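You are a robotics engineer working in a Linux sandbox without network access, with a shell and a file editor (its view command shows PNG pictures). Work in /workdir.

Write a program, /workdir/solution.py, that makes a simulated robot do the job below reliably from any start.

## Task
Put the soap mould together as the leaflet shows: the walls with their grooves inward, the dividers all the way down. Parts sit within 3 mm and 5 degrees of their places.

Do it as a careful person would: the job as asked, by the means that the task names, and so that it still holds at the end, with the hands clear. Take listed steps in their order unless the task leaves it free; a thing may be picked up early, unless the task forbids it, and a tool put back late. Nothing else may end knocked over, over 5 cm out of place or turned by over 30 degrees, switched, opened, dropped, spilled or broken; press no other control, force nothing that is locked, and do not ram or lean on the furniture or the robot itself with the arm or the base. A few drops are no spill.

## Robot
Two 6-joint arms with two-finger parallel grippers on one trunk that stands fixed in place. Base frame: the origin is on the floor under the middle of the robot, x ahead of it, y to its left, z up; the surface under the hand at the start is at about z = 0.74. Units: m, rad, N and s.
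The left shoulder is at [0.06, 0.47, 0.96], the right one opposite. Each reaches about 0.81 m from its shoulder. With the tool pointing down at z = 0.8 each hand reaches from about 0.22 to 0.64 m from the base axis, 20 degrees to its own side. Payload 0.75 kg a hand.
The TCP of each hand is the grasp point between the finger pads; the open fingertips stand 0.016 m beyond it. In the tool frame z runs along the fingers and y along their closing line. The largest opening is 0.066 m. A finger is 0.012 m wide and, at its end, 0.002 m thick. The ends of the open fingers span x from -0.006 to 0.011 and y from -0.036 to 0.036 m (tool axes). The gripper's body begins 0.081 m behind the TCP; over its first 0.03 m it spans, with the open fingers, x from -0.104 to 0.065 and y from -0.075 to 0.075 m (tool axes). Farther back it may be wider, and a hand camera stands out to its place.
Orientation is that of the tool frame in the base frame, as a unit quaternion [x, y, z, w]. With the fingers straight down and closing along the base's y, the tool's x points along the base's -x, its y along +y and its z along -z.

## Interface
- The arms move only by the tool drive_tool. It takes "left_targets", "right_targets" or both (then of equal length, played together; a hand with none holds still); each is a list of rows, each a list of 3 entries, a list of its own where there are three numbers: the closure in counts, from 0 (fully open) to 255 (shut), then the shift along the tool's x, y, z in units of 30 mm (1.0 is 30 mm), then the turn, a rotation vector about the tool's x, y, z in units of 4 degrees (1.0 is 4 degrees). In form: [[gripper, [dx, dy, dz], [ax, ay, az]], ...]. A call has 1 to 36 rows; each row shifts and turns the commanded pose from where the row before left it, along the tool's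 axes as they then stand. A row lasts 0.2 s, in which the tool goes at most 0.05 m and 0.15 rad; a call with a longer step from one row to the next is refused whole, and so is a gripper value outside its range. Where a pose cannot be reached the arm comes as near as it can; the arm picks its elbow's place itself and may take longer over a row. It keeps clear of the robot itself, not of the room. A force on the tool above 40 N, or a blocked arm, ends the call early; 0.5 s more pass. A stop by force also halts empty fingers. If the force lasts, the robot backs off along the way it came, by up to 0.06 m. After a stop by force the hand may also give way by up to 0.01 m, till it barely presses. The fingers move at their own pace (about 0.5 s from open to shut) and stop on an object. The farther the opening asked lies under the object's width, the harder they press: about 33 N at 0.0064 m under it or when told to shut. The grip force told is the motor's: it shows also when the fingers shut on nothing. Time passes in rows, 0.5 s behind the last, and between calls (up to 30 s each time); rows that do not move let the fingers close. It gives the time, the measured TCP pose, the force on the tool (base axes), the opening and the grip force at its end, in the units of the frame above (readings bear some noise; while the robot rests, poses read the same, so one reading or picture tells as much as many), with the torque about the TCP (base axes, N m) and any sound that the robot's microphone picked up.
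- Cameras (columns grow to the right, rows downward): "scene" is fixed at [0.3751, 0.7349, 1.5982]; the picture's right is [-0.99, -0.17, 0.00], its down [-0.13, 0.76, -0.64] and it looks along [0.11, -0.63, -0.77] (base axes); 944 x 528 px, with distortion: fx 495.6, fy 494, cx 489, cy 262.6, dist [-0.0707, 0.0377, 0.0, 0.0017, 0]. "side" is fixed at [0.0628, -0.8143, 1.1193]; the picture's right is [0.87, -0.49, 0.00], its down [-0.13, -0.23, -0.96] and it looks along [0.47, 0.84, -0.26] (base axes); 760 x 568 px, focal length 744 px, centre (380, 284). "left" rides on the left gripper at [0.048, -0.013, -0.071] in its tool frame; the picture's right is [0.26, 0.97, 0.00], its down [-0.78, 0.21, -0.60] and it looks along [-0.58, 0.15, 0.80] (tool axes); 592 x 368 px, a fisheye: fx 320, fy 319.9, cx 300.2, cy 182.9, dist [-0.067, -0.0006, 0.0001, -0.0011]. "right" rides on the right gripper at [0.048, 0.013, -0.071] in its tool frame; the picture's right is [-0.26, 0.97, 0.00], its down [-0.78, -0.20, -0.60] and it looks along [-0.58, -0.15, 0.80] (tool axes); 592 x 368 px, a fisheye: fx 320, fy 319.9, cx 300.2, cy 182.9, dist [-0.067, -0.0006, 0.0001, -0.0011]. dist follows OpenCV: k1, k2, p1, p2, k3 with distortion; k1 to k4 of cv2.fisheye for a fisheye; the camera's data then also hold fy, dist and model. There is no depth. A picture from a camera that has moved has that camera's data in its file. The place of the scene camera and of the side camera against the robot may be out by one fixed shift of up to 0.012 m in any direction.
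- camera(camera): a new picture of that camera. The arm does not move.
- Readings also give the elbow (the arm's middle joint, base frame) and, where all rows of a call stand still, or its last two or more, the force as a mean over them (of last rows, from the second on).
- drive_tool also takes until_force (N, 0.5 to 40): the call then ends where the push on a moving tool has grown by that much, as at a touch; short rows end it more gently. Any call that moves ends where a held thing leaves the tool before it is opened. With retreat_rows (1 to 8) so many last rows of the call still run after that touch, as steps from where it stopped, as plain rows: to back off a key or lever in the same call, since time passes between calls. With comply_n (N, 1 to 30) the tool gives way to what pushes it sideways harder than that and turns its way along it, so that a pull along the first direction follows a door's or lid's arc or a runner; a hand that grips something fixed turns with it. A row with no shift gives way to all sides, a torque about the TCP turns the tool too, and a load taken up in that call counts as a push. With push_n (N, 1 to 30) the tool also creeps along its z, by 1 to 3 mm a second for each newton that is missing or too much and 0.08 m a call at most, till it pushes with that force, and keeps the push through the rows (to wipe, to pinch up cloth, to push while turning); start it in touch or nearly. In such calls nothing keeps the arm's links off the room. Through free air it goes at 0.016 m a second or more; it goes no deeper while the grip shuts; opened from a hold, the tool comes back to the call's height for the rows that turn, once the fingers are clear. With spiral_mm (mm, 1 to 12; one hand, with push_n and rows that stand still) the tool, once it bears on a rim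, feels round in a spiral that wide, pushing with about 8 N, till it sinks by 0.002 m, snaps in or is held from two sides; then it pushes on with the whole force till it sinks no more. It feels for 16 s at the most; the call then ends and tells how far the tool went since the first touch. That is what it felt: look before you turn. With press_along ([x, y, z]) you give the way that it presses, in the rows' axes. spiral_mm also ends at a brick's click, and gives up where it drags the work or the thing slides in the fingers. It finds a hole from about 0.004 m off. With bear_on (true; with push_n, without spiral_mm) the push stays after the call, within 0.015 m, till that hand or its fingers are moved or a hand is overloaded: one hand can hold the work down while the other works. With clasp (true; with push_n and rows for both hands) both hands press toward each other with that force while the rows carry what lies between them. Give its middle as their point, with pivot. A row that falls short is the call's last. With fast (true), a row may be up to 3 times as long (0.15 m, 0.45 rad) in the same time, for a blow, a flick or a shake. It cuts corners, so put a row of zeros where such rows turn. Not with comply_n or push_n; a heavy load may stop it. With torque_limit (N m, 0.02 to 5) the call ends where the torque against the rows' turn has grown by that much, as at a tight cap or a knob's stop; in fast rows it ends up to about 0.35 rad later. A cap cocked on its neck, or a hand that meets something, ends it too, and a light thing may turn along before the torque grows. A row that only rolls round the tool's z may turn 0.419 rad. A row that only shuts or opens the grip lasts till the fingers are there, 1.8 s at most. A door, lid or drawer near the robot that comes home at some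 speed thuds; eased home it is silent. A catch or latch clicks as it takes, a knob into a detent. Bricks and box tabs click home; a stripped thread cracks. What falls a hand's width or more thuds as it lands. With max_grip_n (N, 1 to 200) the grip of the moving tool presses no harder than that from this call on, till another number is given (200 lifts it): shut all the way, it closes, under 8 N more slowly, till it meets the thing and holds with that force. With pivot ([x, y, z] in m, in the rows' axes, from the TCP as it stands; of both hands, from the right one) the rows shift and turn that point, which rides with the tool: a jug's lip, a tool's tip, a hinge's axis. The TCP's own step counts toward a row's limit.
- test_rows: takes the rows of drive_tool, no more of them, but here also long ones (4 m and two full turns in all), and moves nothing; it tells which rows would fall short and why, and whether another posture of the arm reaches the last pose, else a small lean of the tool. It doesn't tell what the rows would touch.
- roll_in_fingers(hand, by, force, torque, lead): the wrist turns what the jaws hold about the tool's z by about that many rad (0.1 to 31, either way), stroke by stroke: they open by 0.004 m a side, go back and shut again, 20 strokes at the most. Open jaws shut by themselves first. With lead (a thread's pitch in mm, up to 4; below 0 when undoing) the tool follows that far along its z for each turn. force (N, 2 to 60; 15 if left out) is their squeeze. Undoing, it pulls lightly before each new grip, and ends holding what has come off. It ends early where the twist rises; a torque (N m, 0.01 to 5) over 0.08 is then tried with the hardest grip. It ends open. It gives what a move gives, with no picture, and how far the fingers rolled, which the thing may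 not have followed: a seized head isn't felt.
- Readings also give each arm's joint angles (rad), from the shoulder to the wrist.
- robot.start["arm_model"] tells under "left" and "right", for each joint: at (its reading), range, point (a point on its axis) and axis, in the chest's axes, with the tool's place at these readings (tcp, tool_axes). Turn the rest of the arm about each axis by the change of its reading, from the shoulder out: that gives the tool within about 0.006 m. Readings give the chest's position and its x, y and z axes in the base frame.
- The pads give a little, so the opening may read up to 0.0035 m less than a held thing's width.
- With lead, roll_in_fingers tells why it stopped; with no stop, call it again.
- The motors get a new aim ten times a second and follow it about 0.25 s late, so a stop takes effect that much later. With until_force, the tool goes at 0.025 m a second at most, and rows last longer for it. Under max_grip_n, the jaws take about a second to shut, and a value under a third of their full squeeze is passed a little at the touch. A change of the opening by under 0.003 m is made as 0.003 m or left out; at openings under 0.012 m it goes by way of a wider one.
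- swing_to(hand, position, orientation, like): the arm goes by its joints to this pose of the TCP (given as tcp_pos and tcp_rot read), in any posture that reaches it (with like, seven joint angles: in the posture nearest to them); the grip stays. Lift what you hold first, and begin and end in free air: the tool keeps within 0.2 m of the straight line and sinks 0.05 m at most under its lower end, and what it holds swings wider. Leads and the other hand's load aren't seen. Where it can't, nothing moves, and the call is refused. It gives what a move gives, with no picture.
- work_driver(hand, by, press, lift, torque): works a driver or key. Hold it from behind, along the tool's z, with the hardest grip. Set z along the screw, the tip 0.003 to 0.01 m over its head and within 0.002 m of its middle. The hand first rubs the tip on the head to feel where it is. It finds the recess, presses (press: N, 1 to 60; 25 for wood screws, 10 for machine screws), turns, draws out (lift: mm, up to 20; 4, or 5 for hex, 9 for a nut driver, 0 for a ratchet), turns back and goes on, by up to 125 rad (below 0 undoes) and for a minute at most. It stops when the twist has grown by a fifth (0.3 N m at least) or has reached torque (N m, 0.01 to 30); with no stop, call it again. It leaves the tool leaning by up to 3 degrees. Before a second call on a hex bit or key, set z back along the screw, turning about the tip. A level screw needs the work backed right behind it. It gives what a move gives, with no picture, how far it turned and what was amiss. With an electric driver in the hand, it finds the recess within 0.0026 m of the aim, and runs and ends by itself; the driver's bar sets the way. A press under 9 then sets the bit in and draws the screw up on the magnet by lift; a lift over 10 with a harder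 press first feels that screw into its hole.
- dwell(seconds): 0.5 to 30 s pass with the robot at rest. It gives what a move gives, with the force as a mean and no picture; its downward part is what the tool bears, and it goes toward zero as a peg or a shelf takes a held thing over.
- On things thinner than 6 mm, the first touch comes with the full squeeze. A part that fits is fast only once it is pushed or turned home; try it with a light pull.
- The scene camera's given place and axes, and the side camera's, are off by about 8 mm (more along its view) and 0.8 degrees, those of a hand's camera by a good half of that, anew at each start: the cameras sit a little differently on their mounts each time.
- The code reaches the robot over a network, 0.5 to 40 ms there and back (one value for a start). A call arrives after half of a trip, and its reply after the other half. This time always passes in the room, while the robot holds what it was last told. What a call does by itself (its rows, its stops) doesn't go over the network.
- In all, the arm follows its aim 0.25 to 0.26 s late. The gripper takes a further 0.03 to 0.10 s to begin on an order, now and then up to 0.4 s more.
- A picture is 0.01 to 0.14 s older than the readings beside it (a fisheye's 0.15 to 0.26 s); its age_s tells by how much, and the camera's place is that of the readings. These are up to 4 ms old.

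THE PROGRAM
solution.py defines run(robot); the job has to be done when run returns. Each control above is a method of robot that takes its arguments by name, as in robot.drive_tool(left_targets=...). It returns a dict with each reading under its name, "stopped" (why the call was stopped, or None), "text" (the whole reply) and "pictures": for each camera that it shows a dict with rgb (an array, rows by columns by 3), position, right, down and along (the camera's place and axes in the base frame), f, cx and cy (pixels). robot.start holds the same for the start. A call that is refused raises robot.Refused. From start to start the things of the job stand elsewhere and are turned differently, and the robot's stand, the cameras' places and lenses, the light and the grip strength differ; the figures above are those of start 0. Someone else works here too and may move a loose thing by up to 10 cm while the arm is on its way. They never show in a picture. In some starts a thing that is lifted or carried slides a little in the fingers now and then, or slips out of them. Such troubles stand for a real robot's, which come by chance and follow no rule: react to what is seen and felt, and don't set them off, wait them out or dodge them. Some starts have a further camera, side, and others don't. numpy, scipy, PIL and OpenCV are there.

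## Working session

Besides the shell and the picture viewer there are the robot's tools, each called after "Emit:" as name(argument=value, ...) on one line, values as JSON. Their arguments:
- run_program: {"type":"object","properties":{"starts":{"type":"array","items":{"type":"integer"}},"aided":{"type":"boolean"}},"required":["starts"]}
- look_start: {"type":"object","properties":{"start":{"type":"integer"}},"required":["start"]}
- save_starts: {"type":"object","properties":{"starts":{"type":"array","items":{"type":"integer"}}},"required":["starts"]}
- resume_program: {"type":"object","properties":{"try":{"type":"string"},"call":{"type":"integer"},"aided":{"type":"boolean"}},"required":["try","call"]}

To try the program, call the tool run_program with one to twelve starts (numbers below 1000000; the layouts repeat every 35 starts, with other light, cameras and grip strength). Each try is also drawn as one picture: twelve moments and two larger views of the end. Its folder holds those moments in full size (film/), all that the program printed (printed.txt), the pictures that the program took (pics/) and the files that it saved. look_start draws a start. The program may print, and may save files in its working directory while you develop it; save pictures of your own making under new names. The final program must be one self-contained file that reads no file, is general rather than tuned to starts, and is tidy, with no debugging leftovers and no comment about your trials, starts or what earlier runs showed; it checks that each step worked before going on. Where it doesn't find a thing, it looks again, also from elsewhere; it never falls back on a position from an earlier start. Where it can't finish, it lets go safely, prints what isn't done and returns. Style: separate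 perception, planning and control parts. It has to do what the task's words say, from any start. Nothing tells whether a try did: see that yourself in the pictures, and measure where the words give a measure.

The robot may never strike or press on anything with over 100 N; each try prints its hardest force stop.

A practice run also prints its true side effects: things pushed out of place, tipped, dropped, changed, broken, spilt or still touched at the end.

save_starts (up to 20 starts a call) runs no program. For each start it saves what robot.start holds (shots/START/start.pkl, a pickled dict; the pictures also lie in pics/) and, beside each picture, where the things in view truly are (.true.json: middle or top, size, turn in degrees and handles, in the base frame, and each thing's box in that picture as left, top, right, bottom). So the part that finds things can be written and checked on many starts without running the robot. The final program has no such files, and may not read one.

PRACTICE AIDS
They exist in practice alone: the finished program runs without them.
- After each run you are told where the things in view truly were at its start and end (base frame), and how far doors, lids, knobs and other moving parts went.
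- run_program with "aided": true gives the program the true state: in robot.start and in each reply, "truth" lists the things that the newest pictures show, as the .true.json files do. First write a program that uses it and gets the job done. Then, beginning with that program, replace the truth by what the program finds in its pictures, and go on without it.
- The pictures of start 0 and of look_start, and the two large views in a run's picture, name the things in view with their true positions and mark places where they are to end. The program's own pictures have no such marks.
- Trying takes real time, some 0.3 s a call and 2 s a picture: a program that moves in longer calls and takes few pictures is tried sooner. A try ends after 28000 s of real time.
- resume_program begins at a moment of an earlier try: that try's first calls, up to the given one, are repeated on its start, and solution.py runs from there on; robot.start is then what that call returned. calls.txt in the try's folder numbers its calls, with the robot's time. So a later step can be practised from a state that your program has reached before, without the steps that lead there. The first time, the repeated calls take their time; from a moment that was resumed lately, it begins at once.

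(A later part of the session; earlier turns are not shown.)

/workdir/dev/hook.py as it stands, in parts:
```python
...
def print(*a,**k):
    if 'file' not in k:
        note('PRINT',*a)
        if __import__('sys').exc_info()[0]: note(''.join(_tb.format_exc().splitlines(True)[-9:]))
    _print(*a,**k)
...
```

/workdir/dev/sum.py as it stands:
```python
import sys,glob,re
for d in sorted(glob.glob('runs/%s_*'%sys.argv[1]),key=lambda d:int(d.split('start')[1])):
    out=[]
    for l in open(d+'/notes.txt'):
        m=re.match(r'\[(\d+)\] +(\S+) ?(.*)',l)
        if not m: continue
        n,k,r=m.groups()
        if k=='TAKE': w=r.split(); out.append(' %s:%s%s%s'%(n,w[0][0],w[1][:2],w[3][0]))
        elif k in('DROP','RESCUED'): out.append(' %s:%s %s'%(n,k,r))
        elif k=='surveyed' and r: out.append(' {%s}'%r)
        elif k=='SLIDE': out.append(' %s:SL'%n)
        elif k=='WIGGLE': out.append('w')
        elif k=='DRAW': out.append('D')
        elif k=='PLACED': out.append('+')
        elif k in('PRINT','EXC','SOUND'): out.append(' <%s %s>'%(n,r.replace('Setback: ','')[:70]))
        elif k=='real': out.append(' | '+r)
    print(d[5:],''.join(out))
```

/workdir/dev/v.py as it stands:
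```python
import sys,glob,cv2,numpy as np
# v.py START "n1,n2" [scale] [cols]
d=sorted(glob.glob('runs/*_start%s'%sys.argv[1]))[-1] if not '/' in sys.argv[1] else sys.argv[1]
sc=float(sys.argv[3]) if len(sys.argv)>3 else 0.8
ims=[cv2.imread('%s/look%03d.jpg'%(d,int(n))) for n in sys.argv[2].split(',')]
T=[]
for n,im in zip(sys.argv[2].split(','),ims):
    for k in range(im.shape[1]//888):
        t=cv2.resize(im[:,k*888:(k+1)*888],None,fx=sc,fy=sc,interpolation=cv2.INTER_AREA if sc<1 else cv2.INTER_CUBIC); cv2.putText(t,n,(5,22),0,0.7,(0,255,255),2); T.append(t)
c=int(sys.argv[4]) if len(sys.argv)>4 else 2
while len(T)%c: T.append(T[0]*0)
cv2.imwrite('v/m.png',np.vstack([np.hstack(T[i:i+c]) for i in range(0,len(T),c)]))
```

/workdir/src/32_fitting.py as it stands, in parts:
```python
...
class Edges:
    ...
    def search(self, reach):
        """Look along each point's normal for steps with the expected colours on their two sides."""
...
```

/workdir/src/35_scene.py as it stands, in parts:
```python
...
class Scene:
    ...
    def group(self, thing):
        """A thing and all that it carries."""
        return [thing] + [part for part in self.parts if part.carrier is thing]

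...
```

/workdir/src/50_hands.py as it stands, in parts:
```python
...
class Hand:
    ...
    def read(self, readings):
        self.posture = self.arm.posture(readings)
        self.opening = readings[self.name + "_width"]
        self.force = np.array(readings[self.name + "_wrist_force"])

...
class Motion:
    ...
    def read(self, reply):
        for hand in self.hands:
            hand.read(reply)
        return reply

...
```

View /workdir/runs/025_start110/film.png

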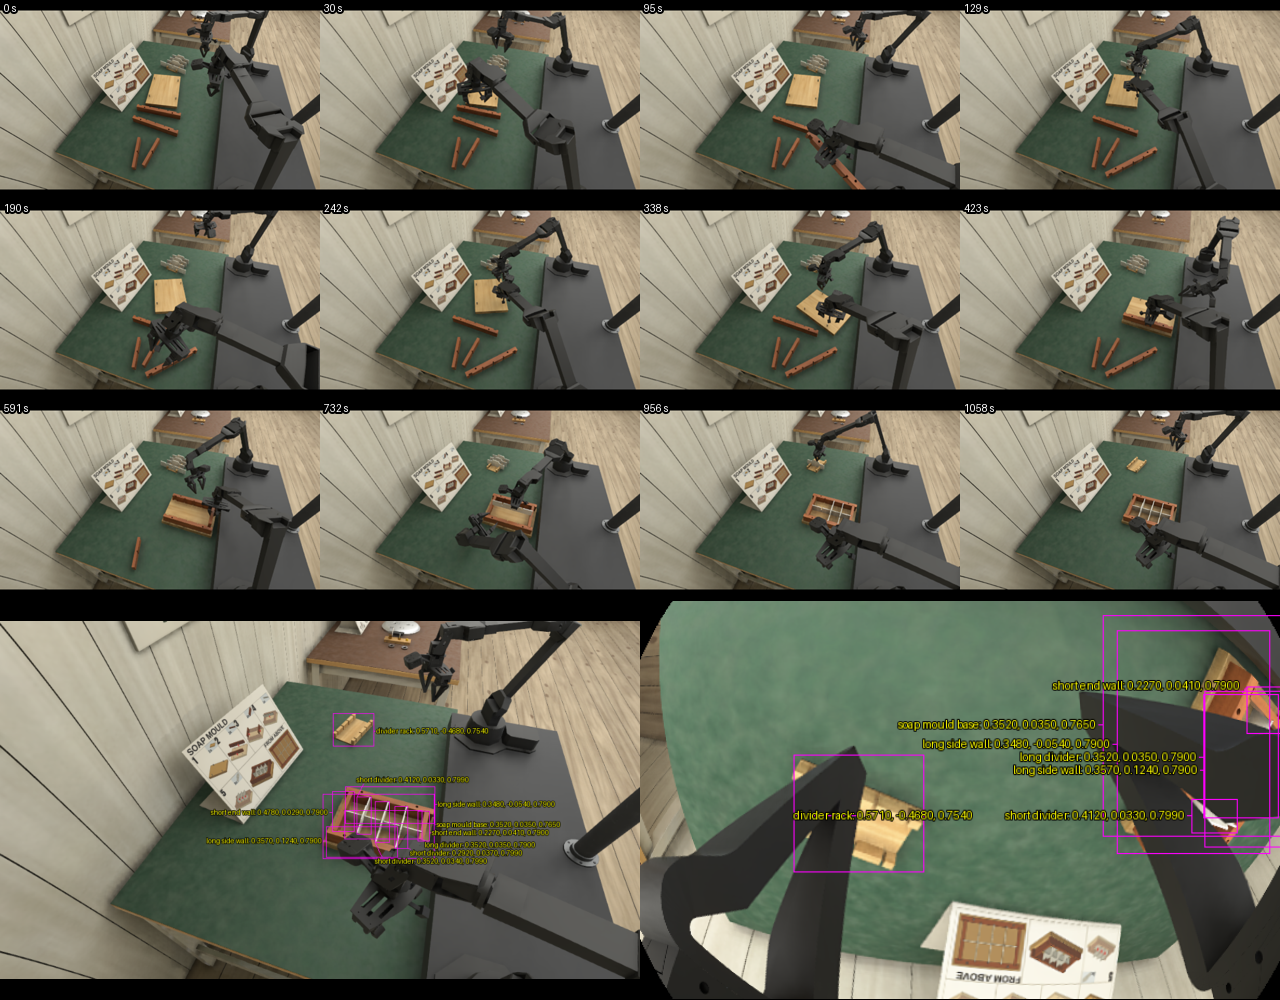

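Emit:
run_program(starts=[112,113,114,115,116,117,118,119,120,121,122,123], aided=false)

```text
start 112: the program ran to its end; ended at 1025 s after 545 calls; force stops 0; side effects: none; picture: runs/026_start112/film.png
truly, at the start (base frame, m): soap mould base middle [0.578, -0.152, 0.765], turned -171.0 degrees; long side wall middle [0.521, 0.042, 0.762], turned -12.0 degrees; short end wall middle [0.6, 0.24, 0.762], turned 171.0 degrees; long side wall middle [0.632, 0.171, 0.762], turned 177.0 degrees; short end wall middle [0.606, 0.387, 0.762], turned -150.0 degrees; long divider middle [0.556, -0.386, 0.768], turned -33.0 degrees; short divider middle [0.532, -0.425, 0.777], turned -33.0 degrees; short divider middle [0.507, -0.464, 0.777], turned -33.0 degrees; short divider middle [0.482, -0.502, 0.777], turned -33.0 degrees; divider rack middle [0.519, -0.444, 0.754], turned -123.0 degrees
truly, at the end (base frame, m): soap mould base middle [0.352, 0.032, 0.765], turned -177.0 degrees; long side wall middle [0.348, 0.121, 0.79], turned 3.0 degrees; short end wall middle [0.227, 0.025, 0.79], turned 93.0 degrees; long side wall middle [0.356, -0.057, 0.79], turned -177.0 degrees; short end wall middle [0.478, 0.039, 0.79], turned -87.0 degrees; long divider middle [0.352, 0.032, 0.79], turned 3.0 degrees; short divider middle [0.412, 0.036, 0.799], turned 93.0 degrees; short divider middle [0.293, 0.028, 0.799], turned 93.0 degrees; short divider middle [0.352, 0.033, 0.799], turned -87.0 degrees; divider rack middle [0.517, -0.447, 0.754], turned -123.0 degrees
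Setback: the base is not where it was
The mould is complete.

start 113: the program ran to its end; ended at 748 s after 418 calls; force stops 0; side effects: none; picture: runs/026_start113/film.png
truly, at the start (base frame, m): soap mould base middle [0.53, 0.056, 0.765], turned 4.0 degrees; long side wall middle [0.665, 0.254, 0.762], turned 18.0 degrees; short end wall middle [0.542, 0.472, 0.762], turned -2.0 degrees; long side wall middle [0.547, 0.368, 0.762], turned -180.0 degrees; short end wall middle [0.631, 0.419, 0.762], turned -9.0 degrees; long divider middle [0.467, -0.171, 0.768], turned 1.0 degrees; short divider middle [0.468, -0.217, 0.777], turned 1.0 degrees; short divider middle [0.469, -0.263, 0.777], turned 1.0 degrees; short divider middle [0.47, -0.309, 0.777], turned 1.0 degrees; divider rack middle [0.469, -0.24, 0.754], turned -89.0 degrees
truly, at the end (base frame, m): soap mould base middle [0.346, 0.044, 0.765], turned 0.0 degrees; long side wall middle [0.347, 0.133, 0.79], turned 0.0 degrees; short end wall middle [0.221, 0.044, 0.79], turned 90.0 degrees; long side wall middle [0.347, -0.045, 0.79], turned -180.0 degrees; short end wall middle [0.472, 0.045, 0.79], turned -90.0 degrees; long divider middle [0.347, 0.045, 0.79], turned 0.0 degrees; short divider middle [0.407, 0.046, 0.799], turned 91.0 degrees; short divider middle [0.287, 0.045, 0.799], turned 90.0 degrees; short divider middle [0.347, 0.045, 0.799], turned -90.0 degrees; divider rack middle [0.468, -0.238, 0.754], turned -88.0 degrees
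The mould is complete.

start 114: the program ran to its end; ended at 760 s after 413 calls; force stops 0; side effects: none; picture: runs/026_start114/film.png
truly, at the start (base frame, m): soap mould base middle [0.486, -0.024, 0.765], turned -16.0 degrees; long side wall middle [0.55, 0.184, 0.762], turned 0.0 degrees; short end wall middle [0.477, 0.295, 0.762], turned -9.0 degrees; long side wall middle [0.57, 0.239, 0.762], turned -3.0 degrees; short end wall middle [0.45, 0.416, 0.762], turned -35.0 degrees; long divider middle [0.433, -0.331, 0.768], turned 34.0 degrees; short divider middle [0.458, -0.369, 0.777], turned 34.0 degrees; short divider middle [0.484, -0.408, 0.777], turned 34.0 degrees; short divider middle [0.509, -0.446, 0.777], turned 34.0 degrees
truly, at the end (base frame, m): soap mould base middle [0.354, 0.036, 0.765], turned -1.0 degrees; long side wall middle [0.355, 0.125, 0.79], turned 0.0 degrees; short end wall middle [0.48, 0.036, 0.79], turned -90.0 degrees; long side wall middle [0.354, -0.053, 0.79], turned 179.0 degrees; short end wall middle [0.229, 0.036, 0.79], turned 90.0 degrees; long divider middle [0.354, 0.037, 0.79], turned 180.0 degrees; short divider middle [0.414, 0.037, 0.799], turned -90.0 degrees; short divider middle [0.354, 0.037, 0.799], turned -90.0 degrees; short divider middle [0.295, 0.036, 0.799], turned 90.0 degrees; divider rack middle [0.465, -0.38, 0.754], turned -56.0 degrees
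The mould is complete.

start 115: the program ran to its end; ended at 773 s after 440 calls; force stops 0; side effects: none; picture: runs/026_start115/film.png
truly, at the start (base frame, m): soap mould base middle [0.481, -0.05, 0.765], turned -143.0 degrees; long side wall middle [0.557, 0.166, 0.762], turned 2.0 degrees; short end wall middle [0.711, 0.314, 0.762], turned -141.0 degrees; long side wall middle [0.438, 0.269, 0.762], turned -171.0 degrees; short end wall middle [0.492, 0.455, 0.762], turned 136.0 degrees; long divider middle [0.473, -0.319, 0.768], turned 26.0 degrees; short divider middle [0.493, -0.361, 0.777], turned 26.0 degrees; short divider middle [0.513, -0.402, 0.777], turned 26.0 degrees; short divider middle [0.533, -0.444, 0.777], turned 26.0 degrees
truly, at the end (base frame, m): soap mould base middle [0.355, 0.016, 0.765], turned -178.0 degrees; long side wall middle [0.352, 0.105, 0.79], turned 3.0 degrees; short end wall middle [0.23, 0.011, 0.79], turned 93.0 degrees; long side wall middle [0.359, -0.072, 0.79], turned -177.0 degrees; short end wall middle [0.481, 0.022, 0.79], turned -87.0 degrees; long divider middle [0.355, 0.017, 0.79], turned 2.0 degrees; short divider middle [0.295, 0.014, 0.799], turned 92.0 degrees; short divider middle [0.356, 0.018, 0.799], turned 92.0 degrees; short divider middle [0.415, 0.02, 0.799], turned 92.0 degrees; divider rack middle [0.498, -0.375, 0.754], turned -65.0 degrees
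The mould is complete.

start 116: the program ran to its end; ended at 806 s after 438 calls; force stops 0; side effects: none; picture: runs/026_start116/film.png
truly, at the start (base frame, m): soap mould base middle [0.49, -0.053, 0.765], turned -33.0 degrees; long side wall middle [0.558, 0.156, 0.762], turned 1.0 degrees; short end wall middle [0.669, 0.306, 0.762], turned 149.0 degrees; long side wall middle [0.57, 0.203, 0.762], turned 2.0 degrees; short end wall middle [0.46, 0.46, 0.762], turned -135.0 degrees; long divider middle [0.491, -0.299, 0.768], turned 5.0 degrees; short divider middle [0.495, -0.345, 0.777], turned 5.0 degrees; short divider middle [0.499, -0.39, 0.777], turned 5.0 degrees; short divider middle [0.502, -0.436, 0.777], turned 5.0 degrees; divider rack middle [0.497, -0.367, 0.754], turned -85.0 degrees
truly, at the end (base frame, m): soap mould base middle [0.348, 0.054, 0.765], turned -2.0 degrees; long side wall middle [0.346, -0.035, 0.79], turned 178.0 degrees; short end wall middle [0.224, 0.057, 0.79], turned 88.0 degrees; long side wall middle [0.351, 0.143, 0.79], turned -2.0 degrees; short end wall middle [0.475, 0.051, 0.79], turned -92.0 degrees; long divider middle [0.349, 0.054, 0.79], turned 178.0 degrees; short divider middle [0.289, 0.056, 0.799], turned 88.0 degrees; short divider middle [0.349, 0.055, 0.799], turned -92.0 degrees; short divider middle [0.409, 0.052, 0.799], turned -92.0 degrees; divider rack middle [0.497, -0.368, 0.754], turned -86.0 degrees
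The mould is complete.

start 117: the program ran to its end; ended at 913 s after 506 calls; force stops 0; side effects: none; picture: runs/026_start117/film.png
truly, at the start (base frame, m): soap mould base middle [0.479, -0.172, 0.765], turned 178.0 degrees; long side wall middle [0.439, 0.077, 0.762], turned 143.0 degrees; short end wall middle [0.513, 0.25, 0.762], turned 0.0 degrees; long side wall middle [0.602, 0.212, 0.762], turned -180.0 degrees; short end wall middle [0.521, 0.366, 0.762], turned 50.0 degrees; long divider middle [0.478, -0.351, 0.768], turned -13.0 degrees; short divider middle [0.468, -0.396, 0.777], turned -13.0 degrees; short divider middle [0.458, -0.44, 0.777], turned -13.0 degrees; short divider middle [0.448, -0.485, 0.777], turned -13.0 degrees; divider rack middle [0.463, -0.418, 0.754], turned -103.0 degrees
truly, at the end (base frame, m): soap mould base middle [0.358, 0.021, 0.765], turned 178.0 degrees; long side wall middle [0.355, -0.068, 0.79], turned 178.0 degrees; short end wall middle [0.485, 0.017, 0.79], turned -92.0 degrees; long side wall middle [0.362, 0.11, 0.79], turned -2.0 degrees; short end wall middle [0.233, 0.026, 0.79], turned 88.0 degrees; long divider middle [0.358, 0.022, 0.79], turned -2.0 degrees; short divider middle [0.299, 0.024, 0.799], turned 88.0 degrees; short divider middle [0.358, 0.022, 0.799], turned -92.0 degrees; short divider middle [0.418, 0.02, 0.799], turned -92.0 degrees; divider rack middle [0.463, -0.416, 0.754], turned -103.0 degrees
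Setback: the base was not seen by both hands
Setback: not found: long divider
The mould is complete.

start 118: the program ran to its end; ended at 796 s after 429 calls; force stops 0; side effects: none; picture: runs/026_start118/film.png
truly, at the start (base frame, m): soap mould base middle [0.528, 0.011, 0.765], turned -39.0 degrees; long side wall middle [0.61, 0.234, 0.762], turned -2.0 degrees; short end wall middle [0.546, 0.352, 0.762], turned 12.0 degrees; long side wall middle [0.495, 0.282, 0.762], turned 2.0 degrees; short end wall middle [0.716, 0.449, 0.762], turned -114.0 degrees; long divider middle [0.623, -0.283, 0.768], turned -23.0 degrees; short divider middle [0.605, -0.326, 0.777], turned -23.0 degrees; short divider middle [0.587, -0.368, 0.777], turned -23.0 degrees; short divider middle [0.569, -0.41, 0.777], turned -23.0 degrees; divider rack middle [0.596, -0.347, 0.754], turned -113.0 degrees
truly, at the end (base frame, m): soap mould base middle [0.353, 0.043, 0.765], turned 0.0 degrees; long side wall middle [0.354, 0.132, 0.79], turned 0.0 degrees; short end wall middle [0.479, 0.043, 0.79], turned -90.0 degrees; long side wall middle [0.352, -0.046, 0.79], turned 179.0 degrees; short end wall middle [0.228, 0.043, 0.79], turned 89.0 degrees; long divider middle [0.354, 0.043, 0.79], turned 0.0 degrees; short divider middle [0.413, 0.044, 0.799], turned 90.0 degrees; short divider middle [0.354, 0.043, 0.799], turned 89.0 degrees; short divider middle [0.294, 0.043, 0.799], turned 90.0 degrees; divider rack middle [0.596, -0.345, 0.754], turned -113.0 degrees
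The mould is complete.

start 119: the program ran to its end; ended at 750 s after 435 calls; force stops 0; side effects: none; picture: runs/026_start119/film.png
truly, at the start (base frame, m): soap mould base middle [0.449, 0.002, 0.765], turned 15.0 degrees; long side wall middle [0.635, 0.215, 0.762], turned -3.0 degrees; short end wall middle [0.42, 0.364, 0.762], turned -4.0 degrees; long side wall middle [0.597, 0.28, 0.762], turned -1.0 degrees; short end wall middle [0.615, 0.412, 0.762], turned 7.0 degrees; long divider middle [0.531, -0.274, 0.768], turned 15.0 degrees; short divider middle [0.542, -0.319, 0.777], turned 15.0 degrees; short divider middle [0.554, -0.363, 0.777], turned 15.0 degrees; short divider middle [0.565, -0.408, 0.777], turned 15.0 degrees; divider rack middle [0.548, -0.341, 0.754], turned -75.0 degrees
truly, at the end (base frame, m): soap mould base middle [0.354, 0.051, 0.765], turned 3.0 degrees; long side wall middle [0.35, 0.14, 0.79], turned 3.0 degrees; short end wall middle [0.23, 0.045, 0.79], turned 93.0 degrees; long side wall middle [0.36, -0.038, 0.79], turned -177.0 degrees; short end wall middle [0.481, 0.058, 0.79], turned -87.0 degrees; long divider middle [0.355, 0.052, 0.79], turned 3.0 degrees; short divider middle [0.295, 0.049, 0.799], turned 93.0 degrees; short divider middle [0.355, 0.052, 0.799], turned 93.0 degrees; short divider middle [0.415, 0.055, 0.799], turned 93.0 degrees; divider rack middle [0.545, -0.337, 0.754], turned -75.0 degrees
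The mould is complete.

start 120: the program ran to its end; ended at 773 s after 424 calls; force stops 0; side effects: none; picture: runs/026_start120/film.png
truly, at the start (base frame, m): soap mould base middle [0.53, 0.018, 0.765], turned 174.0 degrees; long side wall middle [0.523, 0.232, 0.762], turned 179.0 degrees; short end wall middle [0.627, 0.383, 0.762], turned 1.0 degrees; long side wall middle [0.494, 0.3, 0.762], turned 3.0 degrees; short end wall middle [0.556, 0.499, 0.762], turned -80.0 degrees; long divider middle [0.528, -0.236, 0.768], turned -26.0 degrees; short divider middle [0.507, -0.277, 0.777], turned -26.0 degrees; short divider middle [0.487, -0.319, 0.777], turned -26.0 degrees; short divider middle [0.466, -0.36, 0.777], turned -26.0 degrees; divider rack middle [0.497, -0.298, 0.754], turned -116.0 degrees
truly, at the end (base frame, m): soap mould base middle [0.347, 0.04, 0.765], turned 180.0 degrees; long side wall middle [0.347, -0.049, 0.79], turned 180.0 degrees; short end wall middle [0.473, 0.038, 0.79], turned -90.0 degrees; long side wall middle [0.348, 0.129, 0.79], turned 0.0 degrees; short end wall middle [0.222, 0.041, 0.79], turned 90.0 degrees; long divider middle [0.348, 0.04, 0.79], turned -1.0 degrees; short divider middle [0.408, 0.04, 0.799], turned 90.0 degrees; short divider middle [0.287, 0.041, 0.799], turned 90.0 degrees; short divider middle [0.348, 0.04, 0.799], turned 90.0 degrees; divider rack middle [0.497, -0.296, 0.754], turned -117.0 degrees
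The mould is complete.

start 121: the program ran to its end; ended at 794 s after 433 calls; force stops 0; side effects: none; picture: runs/026_start121/film.png
truly, at the start (base frame, m): soap mould base middle [0.533, -0.032, 0.765], turned -166.0 degrees; long side wall middle [0.641, 0.193, 0.762], turned -177.0 degrees; short end wall middle [0.564, 0.32, 0.762], turned -16.0 degrees; long side wall middle [0.57, 0.236, 0.762], turned 0.0 degrees; short end wall middle [0.536, 0.148, 0.762], turned -3.0 degrees; long divider middle [0.602, -0.295, 0.768], turned -24.0 degrees; short divider middle [0.583, -0.336, 0.777], turned -24.0 degrees; short divider middle [0.564, -0.378, 0.777], turned -24.0 degrees; short divider middle [0.545, -0.42, 0.777], turned -24.0 degrees; divider rack middle [0.574, -0.357, 0.754], turned -114.0 degrees
truly, at the end (base frame, m): soap mould base middle [0.363, 0.026, 0.765], turned 176.0 degrees; long side wall middle [0.357, -0.062, 0.79], turned 176.0 degrees; short end wall middle [0.489, 0.02, 0.79], turned -94.0 degrees; long side wall middle [0.369, 0.115, 0.79], turned -3.0 degrees; short end wall middle [0.238, 0.035, 0.79], turned 87.0 degrees; long divider middle [0.363, 0.027, 0.79], turned -3.0 degrees; short divider middle [0.423, 0.024, 0.799], turned 86.0 degrees; short divider middle [0.364, 0.028, 0.799], turned 86.0 degrees; short divider middle [0.304, 0.031, 0.799], turned 86.0 degrees; divider rack middle [0.571, -0.359, 0.754], turned -115.0 degrees
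The mould is complete.

start 122: the program ran to its end; ended at 726 s after 408 calls; force stops 0; side effects: none; picture: runs/026_start122/film.png
truly, at the start (base frame, m): soap mould base middle [0.525, -0.055, 0.765], turned 33.0 degrees; long side wall middle [0.683, 0.16, 0.762], turned -5.0 degrees; short end wall middle [0.471, 0.338, 0.762], turned 144.0 degrees; long side wall middle [0.354, 0.24, 0.762], turned 177.0 degrees; short end wall middle [0.64, 0.439, 0.762], turned 64.0 degrees; long divider middle [0.547, -0.271, 0.768], turned 5.0 degrees; short divider middle [0.551, -0.317, 0.777], turned 5.0 degrees; short divider middle [0.555, -0.363, 0.777], turned 5.0 degrees; short divider middle [0.559, -0.409, 0.777], turned 5.0 degrees; divider rack middle [0.553, -0.34, 0.754], turned -85.0 degrees
truly, at the end (base frame, m): soap mould base middle [0.359, 0.029, 0.765], turned 3.0 degrees; long side wall middle [0.355, 0.119, 0.79], turned 3.0 degrees; short end wall middle [0.234, 0.024, 0.79], turned 93.0 degrees; long side wall middle [0.364, -0.059, 0.79], turned -177.0 degrees; short end wall middle [0.485, 0.036, 0.79], turned -87.0 degrees; long divider middle [0.36, 0.031, 0.79], turned 3.0 degrees; short divider middle [0.419, 0.033, 0.799], turned 93.0 degrees; short divider middle [0.359, 0.031, 0.799], turned 93.0 degrees; short divider middle [0.3, 0.027, 0.799], turned 93.0 degrees; divider rack middle [0.553, -0.338, 0.754], turned -85.0 degrees
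The mould is complete.

start 123: the program ran to its end; ended at 1089 s after 620 calls; force stops 0; side effects: none; picture: runs/026_start123/film.png
truly, at the start (base frame, m): soap mould base middle [0.605, -0.092, 0.765], turned 14.0 degrees; long side wall middle [0.459, 0.108, 0.762], turned -3.0 degrees; short end wall middle [0.509, 0.229, 0.762], turned 9.0 degrees; long side wall middle [0.518, 0.179, 0.762], turned 1.0 degrees; short end wall middle [0.525, 0.36, 0.762], turned 2.0 degrees; long divider middle [0.607, -0.296, 0.768], turned 15.0 degrees; short divider middle [0.619, -0.34, 0.777], turned 15.0 degrees; short divider middle [0.631, -0.385, 0.777], turned 15.0 degrees; short divider middle [0.643, -0.429, 0.777], turned 15.0 degrees
truly, at the end (base frame, m): soap mould base middle [0.351, 0.036, 0.765], turned 0.0 degrees; long side wall middle [0.351, -0.052, 0.79], turned 180.0 degrees; short end wall middle [0.226, 0.039, 0.79], turned 90.0 degrees; long side wall middle [0.351, 0.126, 0.79], turned 0.0 degrees; short end wall middle [0.476, 0.038, 0.79], turned -90.0 degrees; long divider middle [0.351, 0.038, 0.79], turned 0.0 degrees; short divider middle [0.291, 0.038, 0.799], turned 90.0 degrees; short divider middle [0.351, 0.038, 0.799], turned 90.0 degrees; short divider middle [0.411, 0.038, 0.799], turned -90.0 degrees; divider rack middle [0.625, -0.364, 0.754], turned -75.0 degrees
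Setback: a move was stopped: stopped in row 5 (left hand): the held thing left the tool; the commanded pose is now the measured one
Setback: the right hand cannot reach along a line
Setback: the short divider is not where it was
The mould is complete.
```

```bash
cd /workdir && python3 dev/sum.py 026 | head -40
```

```text
026_start112  35:lsiA 57:SL <69 the base is not where it was> 108:SL 131:SL 156:lsi0+ 208:lsi1+ 251:len3+ 297:len2+ 348:rlo4+ 386:rsh7+ 424:rsh6+ 462:rsh5ww+ <545 The mould is complete.> | 1146 s, cpu 85 s
026_start113  35:SL 59:lsi1+ 101:lsi0+ 140:len3+ 188:len2+ 231:rlo4+ 268:rsh7+ 305:rsh6+ 343:rsh5+ <418 The mould is complete.> | 864 s, cpu 59 s
026_start114  35:SL 58:lsi1+ 96:lsi0+ 144:len2+ 188:len3+ 225:rlo4+ 263:rsh5+ 300:rsh6+ 339:rsh7+ <413 The mould is complete.> | 893 s, cpu 66 s
026_start115  35:SL 60:lsi0+ 105:lsi1w+ 151:len2+ 190:len3+ 231:rlo4+ 268:rsh7+ 306:rsh6+ 353:rsh5+ <440 The mould is complete.> | 926 s, cpu 64 s
026_start116  35:lsiA 56:SL 80:lsi1+ 116:lsi0w+ 161:len3+ 200:len2+ 242:rlo4+ 280:rsh5+ 319:rsh6+ 358:rsh7+ <438 The mould is complete.> | 938 s, cpu 69 s
026_start117  <35 the base was not seen by both hands> <69 not found: long divider> 103:lsiA 122:SL 147:lsi0+ 185:lsi1+ 224:len3+ 262:len2w+ 310:rlo4+ 353:rsh7+ 391:rsh6+ 429:rsh5+ <506 The mould is complete.> | 1050 s, cpu 93 s
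026_start118  35:SL 59:lsi1+ 99:lsi0+ 143:len3+ 180:len2+ 221:rlo4+ 268:rsh5+ 312:rsh6+ 355:rsh7+ <429 The mould is complete.> | 940 s, cpu 71 s
026_start119  35:SL 59:lsi0+ 96:lsi1+ 139:len3wwD+ 199:len2+ 237:rlo4+ 274:rsh7+ 315:rsh6+ 359:rsh5+ <435 The mould is complete.> | 904 s, cpu 63 s
026_start120  35:SL 58:lsi1+ 95:lsi0+ 133:len2+ 172:len3+ 209:rlo4+ 252:rsh5+ 288:rsh6ww+ 339:rsh7w+ <424 The mould is complete.> | 952 s, cpu 68 s
026_start121  35:SL 58:lsi0w+ 100:lsi1+ 142:len3+ 185:len2+ 225:rlo4+ 277:rsh7+ 314:rsh6+ 358:rsh5+ <433 The mould is complete.> | 962 s, cpu 66 s
026_start122  35:SL 59:lsi1+ 97:lsi0w+ 139:len3+ 177:len2+ 216:rlo4+ 256:rsh7+ 293:rsh6+ 332:rsh5+ <408 The mould is complete.> | 899 s, cpu 62 s
026_start123  35:lsiA 55:SL <72 a move was stopped: stopped in row 5 (left hand): the held thing left > 115:SL 138:lsi0+ 174:lsi1w+ 222:len3+ 260:len2+ 296:rlo4+ 332:rsh7+ 375:rsh6+ 411:rsh5D <451 the right hand cannot reach along a line> <497 the short divider is not where it was> {LOOSE short divider [ 382. -448.  743.] [  3.  -0. -90.]} 533:rshE 544:lsh5+ <620 The mould is complete.> | 1273 s, cpu 91 s
```

```bash
cd /workdir && sed -n 1,30p runs/026_start117/notes.txt | cut -c1-260; echo ......; awk -F'[][]' '$2>=411 && $2<=548' runs/026_start123/notes.txt | cut -c1-240 | head -60
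```

```text
[0] LOOK ROUND
[35] PRINT Setback: the base was not seen by both hands
[35]     r=f(self,*a,**k)
  File "solution.py", line 2887, in g
    r=f(self,*a,**k)
  File "solution.py", line 1463, in survey
    self.calibrate(views)
    ~~~~~~~~~~~~~~^^^^^^^
  File "solution.py", line 1438, in calibrate
    raise Trouble("the base was not seen by both hands")
<run_path>.Trouble: the base was not seen by both hands

[36] LOOK ROUND
[69]   surveyed
[69] PRINT Setback: not found: long divider
[69]   File "solution.py", line 2840, in run
    if self.work():
       ~~~~~~~~~^^
  File "solution.py", line 2809, in work
    self.do_without(lost)
    ~~~~~~~~~~~~~~~^^^^^^
  File "solution.py", line 2798, in do_without
    raise Trouble("not found: " + ", ".join(map(str, lost)))
<run_path>.Trouble: not found: long divider

[70] LOOK ROUND
[103]   surveyed
[103] TAKE left side wall ASIDE [0.45 0.4 ] c7.7 off13 tilt-5 lean0
[106]   look side  181/248 corr l[ 0.6  0.2 -0.2]
[109]       reach l [[1.0,0.1,2.5],[-0.3,0.2,0.3]]
......
[411]   look short 230/239 base 1380/1467 corr l[ 0.2 -0.5  3.2] r[-0.2  0.6 -1.2]
[411]   PLACED [[0.9, -0.4, 0.1], [0.9, -0.9, -0.4]]
[411] TAKE right short divider 5 c3.4 off-19 tilt15 lean0
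[416]   look short 131/145 corr r[ 0.1 -0.2 -1.3]
[418]       reach r [[0.4,-0.1,-1.0]]
[420]   look short 151/165 corr r[-0.  -0.  -1.3]
[421]   closed in [-0.31  1.82 -0.73] rot [-0.01  0.02 -0.04]
[423]   taken w3.2 grip [-0.11  0.   -0.78]
[429]   look short 177/193 base 1404/1511 corr l[ 0.9 -0.2  2.8] r[-1.  -0.  -0.5]
[429]     miss x-1.1 y4.2,3.0 z22.3,21.0 roll-0.1 grip [-0.3  0.6 -2.2] [-0.1 -0.7  0.3] sd [0.38 0.24 0.5 ] F [-0. -1.  1.]
[431]       reach r [[-0.5,-0.9,-0.9],[-0.7,-0.4,1.1]]
[434]   look short 156/167 base 1400/1527 corr l[ 0.8 -0.4  3. ] r[-0.6  0.4 -0.8]
[434]     miss x-1.1 y0.4,0.2 z5.2,4.2 roll0.4 grip [ 0.2  0.8 -1.9] [-0.2 -0.9  0.5] sd [0.38 0.25 0.53] F [2. 3. 3.]
[436]       reach r [[-1.1,-0.1,0.2],[-0.4,-0.7,0.6]]
[439]   look short 157/166 base 1390/1504 corr l[ 0.5 -0.6  2.9] r[-0.4  0.5 -0.7]
[439]     miss x-0.8 y-0.0,0.4 z4.9,5.1 roll-0.1 grip [ 0.1  0.8 -1.6] [-0.2 -0.7  0.4] sd [0.37 0.26 0.52] F [3. 2. 3.]
[443]   look short 141/156 base 1361/1493 corr l[ 0.5 -0.3  3.5] r[-0.4  0.4 -0.8]
[443]     miss x1.4 y-0.2,-1.2 z-5.2,-4.3 roll0.7 grip [-0.6  1.3 -1.3] [-1.  -0.5  0.9] sd [0.5  0.27 0.7 ] F [-2. -4.  6.]
[447]   look short 126/136 base 1209/1323 corr l[ 0.8 -0.5  2.7] r[-0.8  0.4 -0.6]
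[447]     miss x10.6 y-0.2,-1.9 z-42.2,0.2 roll0.9 grip [ 4.2  1.3 -3.2] [-2.4 13.7  1.3] sd [0.63 0.35 0.84] F [-11. -16.  23.]
[451]   look short 104/104 base 1074/1174 corr l[ 0.2 -1.3  3. ] r[-0.1  1.  -0.9]
[451]     miss x11.7 y-2.2,-4.7 z-46.2,2.2 roll-0.5 grip [ 8.   1.7 -8.4] [-2.4 29.7  1.8] sd [0.68 0.4  0.85] F [ 1. -1. 31.]
[451]     DRAW OUT
[451] PRINT Setback: the right hand cannot reach along a line
[451]   File "solution.py", line 2705, in draw_out
[453] LOOK ROUND
[489]   surveyed
[489] ONWARD right short divider ASIDE [ 0.38 -0.48] c8.8
[497]   look short 26/94 corr r[0. 0. 0.]
[497] PRINT Setback: the short divider is not where it was
[497]     ~~~~~~~~~~~~~~^^^^^^^^^^^^^^^^
[499] LOOK ROUND
[533]   find short divider
[533]   surveyed LOOSE short divider [ 382. -448.  743.] [  3.  -0. -90.]
[533] TAKE right short divider EDGE c10.2 off56 tilt-15 lean0
[536]   look short 134/137 corr r[ 0.   0.2 -1.8]
[539]       reach r [[5.7,0.4,2.2],[1.1,-0.4,-1.1]]
[541]   look short 90/92 corr r[-0.1  0.  -0.9]
[542]   closed in [-0.23  2.07 -1.54] rot [ 0.04 -0.14 -0.31]
[544]   taken w43.8 grip [-0.62  1.43 -0.  ]
[544] ONWARD left short divider 5 c10.5 off-19 tilt0 lean0 MEET [ 0.32 -0.05  0.9 ] [-15.   0. -52.]
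[544] TAKE left short divider 5 c10.5 off-19 tilt0 lean0 MEET [ 0.32 -0.05  0.9 ] [-15.   0. -52.]
```

```bash
cd /workdir && awk -F'[][]' '$2>=55 && $2<=110' runs/026_start112/notes.txt | cut -c1-240 | head -20; ls runs/026_start117 | head -12; ls runs/026_start123 | grep look | tr '\n' ' '
```

```text
[57]   look side  28/109 corr l[-0.  -0.4 -0.9]
[57] SLIDE [0.01 0.01] [ 0.58 -0.16] 9 -> [ 0.51 -0.09] 6
[63]   look base 325/368 corr l[-1.1 -0.7  0.9] r[ 0.7  0.4 -1.1]
[66]       reach l [[1.7,2.8,-2.5],[-0.0,1.0,-1.7]]
[66]       reach r [[-1.3,1.5,0.4],[0.5,-1.0,0.2]]
[69]   look base 27/342 corr l[-1.1 -0.7  0.9] r[ 0.7  0.4 -1.1]
[69] PRINT Setback: the base is not where it was
[69]     ~~~~~~~~~~~~~~^^^^^^^^^^^^^^^^^^
[72] LOOK ROUND
[108]   find base
[108]   surveyed
[108] SLIDE [0.01 0.01] [ 0.6  -0.08] 8 -> [0.39 0.01] 1
calls.txt
film
film.png
lags.pkl
log.pkl
look106.jpg
look111.jpg
look122.jpg
look128.jpg
look134.jpg
look147.jpg
look151.jpg
look039.jpg look043.jpg look055.jpg look061.jpg look067.jpg look120.jpg look126.jpg look138.jpg look143.jpg look147.jpg look155.jpg look159.jpg look163.jpg look167.jpg look174.jpg look179.jpg look185.jpg look193.jpg look198.jpg look203.jpg look207.jpg look211.jpg look215.jpg look222.jpg look227.jpg look232.jpg look240.jpg look245.jpg look249.jpg look253.jpg look260.jpg look264.jpg look268.jpg look276.jpg look281.jpg look285.jpg look289.jpg look296.jpg look300.jpg look305.jpg look313.jpg look317.jpg look321.jpg look325.jpg look332.jpg look336.jpg look342.jpg look350.jpg look355.jpg look360.jpg look364.jpg look368.jpg look375.jpg look379.jpg look383.jpg look392.jpg look396.jpg look400.jpg look404.jpg look411.jpg look416.jpg look420.jpg look429.jpg look434.jpg look439.jpg look443.jpg look447.jpg look451.jpg look497.jpg look536.jpg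 look541.jpg look549.jpg look555.jpg look566.jpg look570.jpg look574.jpg look578.jpg look585.jpg 
```

```bash
cd /workdir && python3 dev/v.py runs/026_start123 "439,443,447" 1.0 1 && python3 -c "
import cv2;print(cv2.imread('/workdir/v/m.png').shape)"
```

```text
(3312, 888, 3)
```

View /workdir/v/m.png

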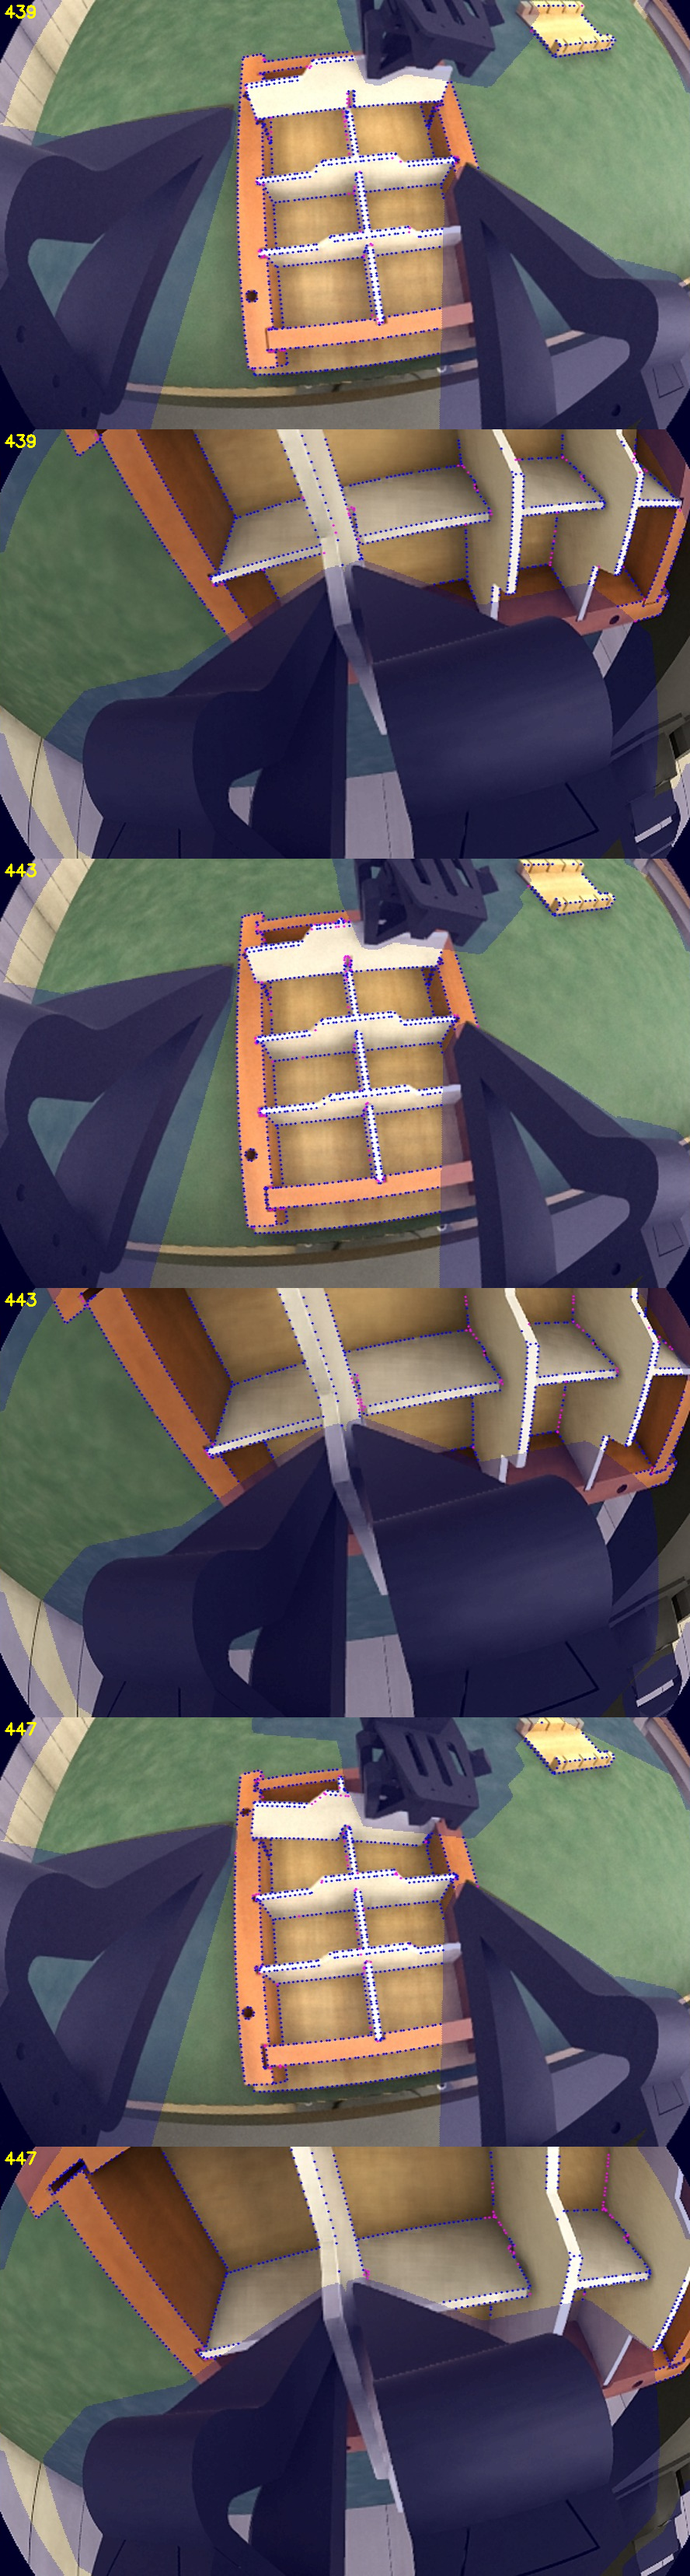

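```bash
cd /workdir && cat > /tmp/s1.py <<'EOF'
import glob,re,numpy as np
rows=[]
for f in sorted(glob.glob('runs/02[2-6]_*/notes.txt')):
    L=open(f).read().split('\n'); seq=[]; part=None
    for i,l in enumerate(L):
        m=re.search(r'(TAKE|ONWARD) \w+ (\w+ \w+)',l)
        if m: part=m.group(2)
        m=re.search(r'\[(\d+)\]\s+miss x(\S+) y(\S+),(\S+) z(\S+),(\S+) .*F \[(.*)\]',l)
        if m:
            v=[float(x) for x in m.groups()[:6]]; F=[float(x) for x in m.group(7).split()]
            seq.append((part,v,F,'reach' in L[i-2] or 'reach' in L[i-3] and 'look' in L[i-1] and 'miss' not in L[i-2]))
    for a,b,c in zip(seq,seq[1:],seq[2:]):
        if a[3] and not b[3] and a[0]==b[0]==c[0] and 0<min(a[1][4:])<12 and max(b[1][4:])<4:
            rows.append((f[5:-10],b[0],b[1],c[1],b[2]))
print(len(rows))
for p in sorted({r[1] for r in rows}):
    h=np.array([max(r[2][4:]) for r in rows if r[1]==p]); print(p,len(h),np.histogram(h,np.arange(-12,5,1))[0])
print('bins',np.arange(-12,5,1))
for r in rows:
    if max(r[2][4:])<=-3.5 and max(r[3][4:])>-12: print(r)
EOF
python3 /tmp/s1.py | cut -c1-220 | head -40
```

```text
482
end wall 125 [ 0  1  4 16 54 20 10  3  3  2  3  7  2  0  0  0]
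long divider 58 [ 1  1  3  8 23 12  8  0  0  1  0  0  1  0  0  0]
short divider 180 [ 0  0  5 35 66 44 13  5  0  2  9  0  0  1  0  0]
side wall 119 [ 0  1  4 20 38 23  9  4  0 14  6  0  0  0  0  0]
bins [-12 -11 -10  -9  -8  -7  -6  -5  -4  -3  -2  -1   0   1   2   3   4]
('026_start123', 'short divider', [443.0, 1.4, -0.2, -1.2, -5.2, -4.3], [447.0, 10.6, -0.2, -1.9, -42.2, 0.2], [-2.0, -4.0, 6.0])
```

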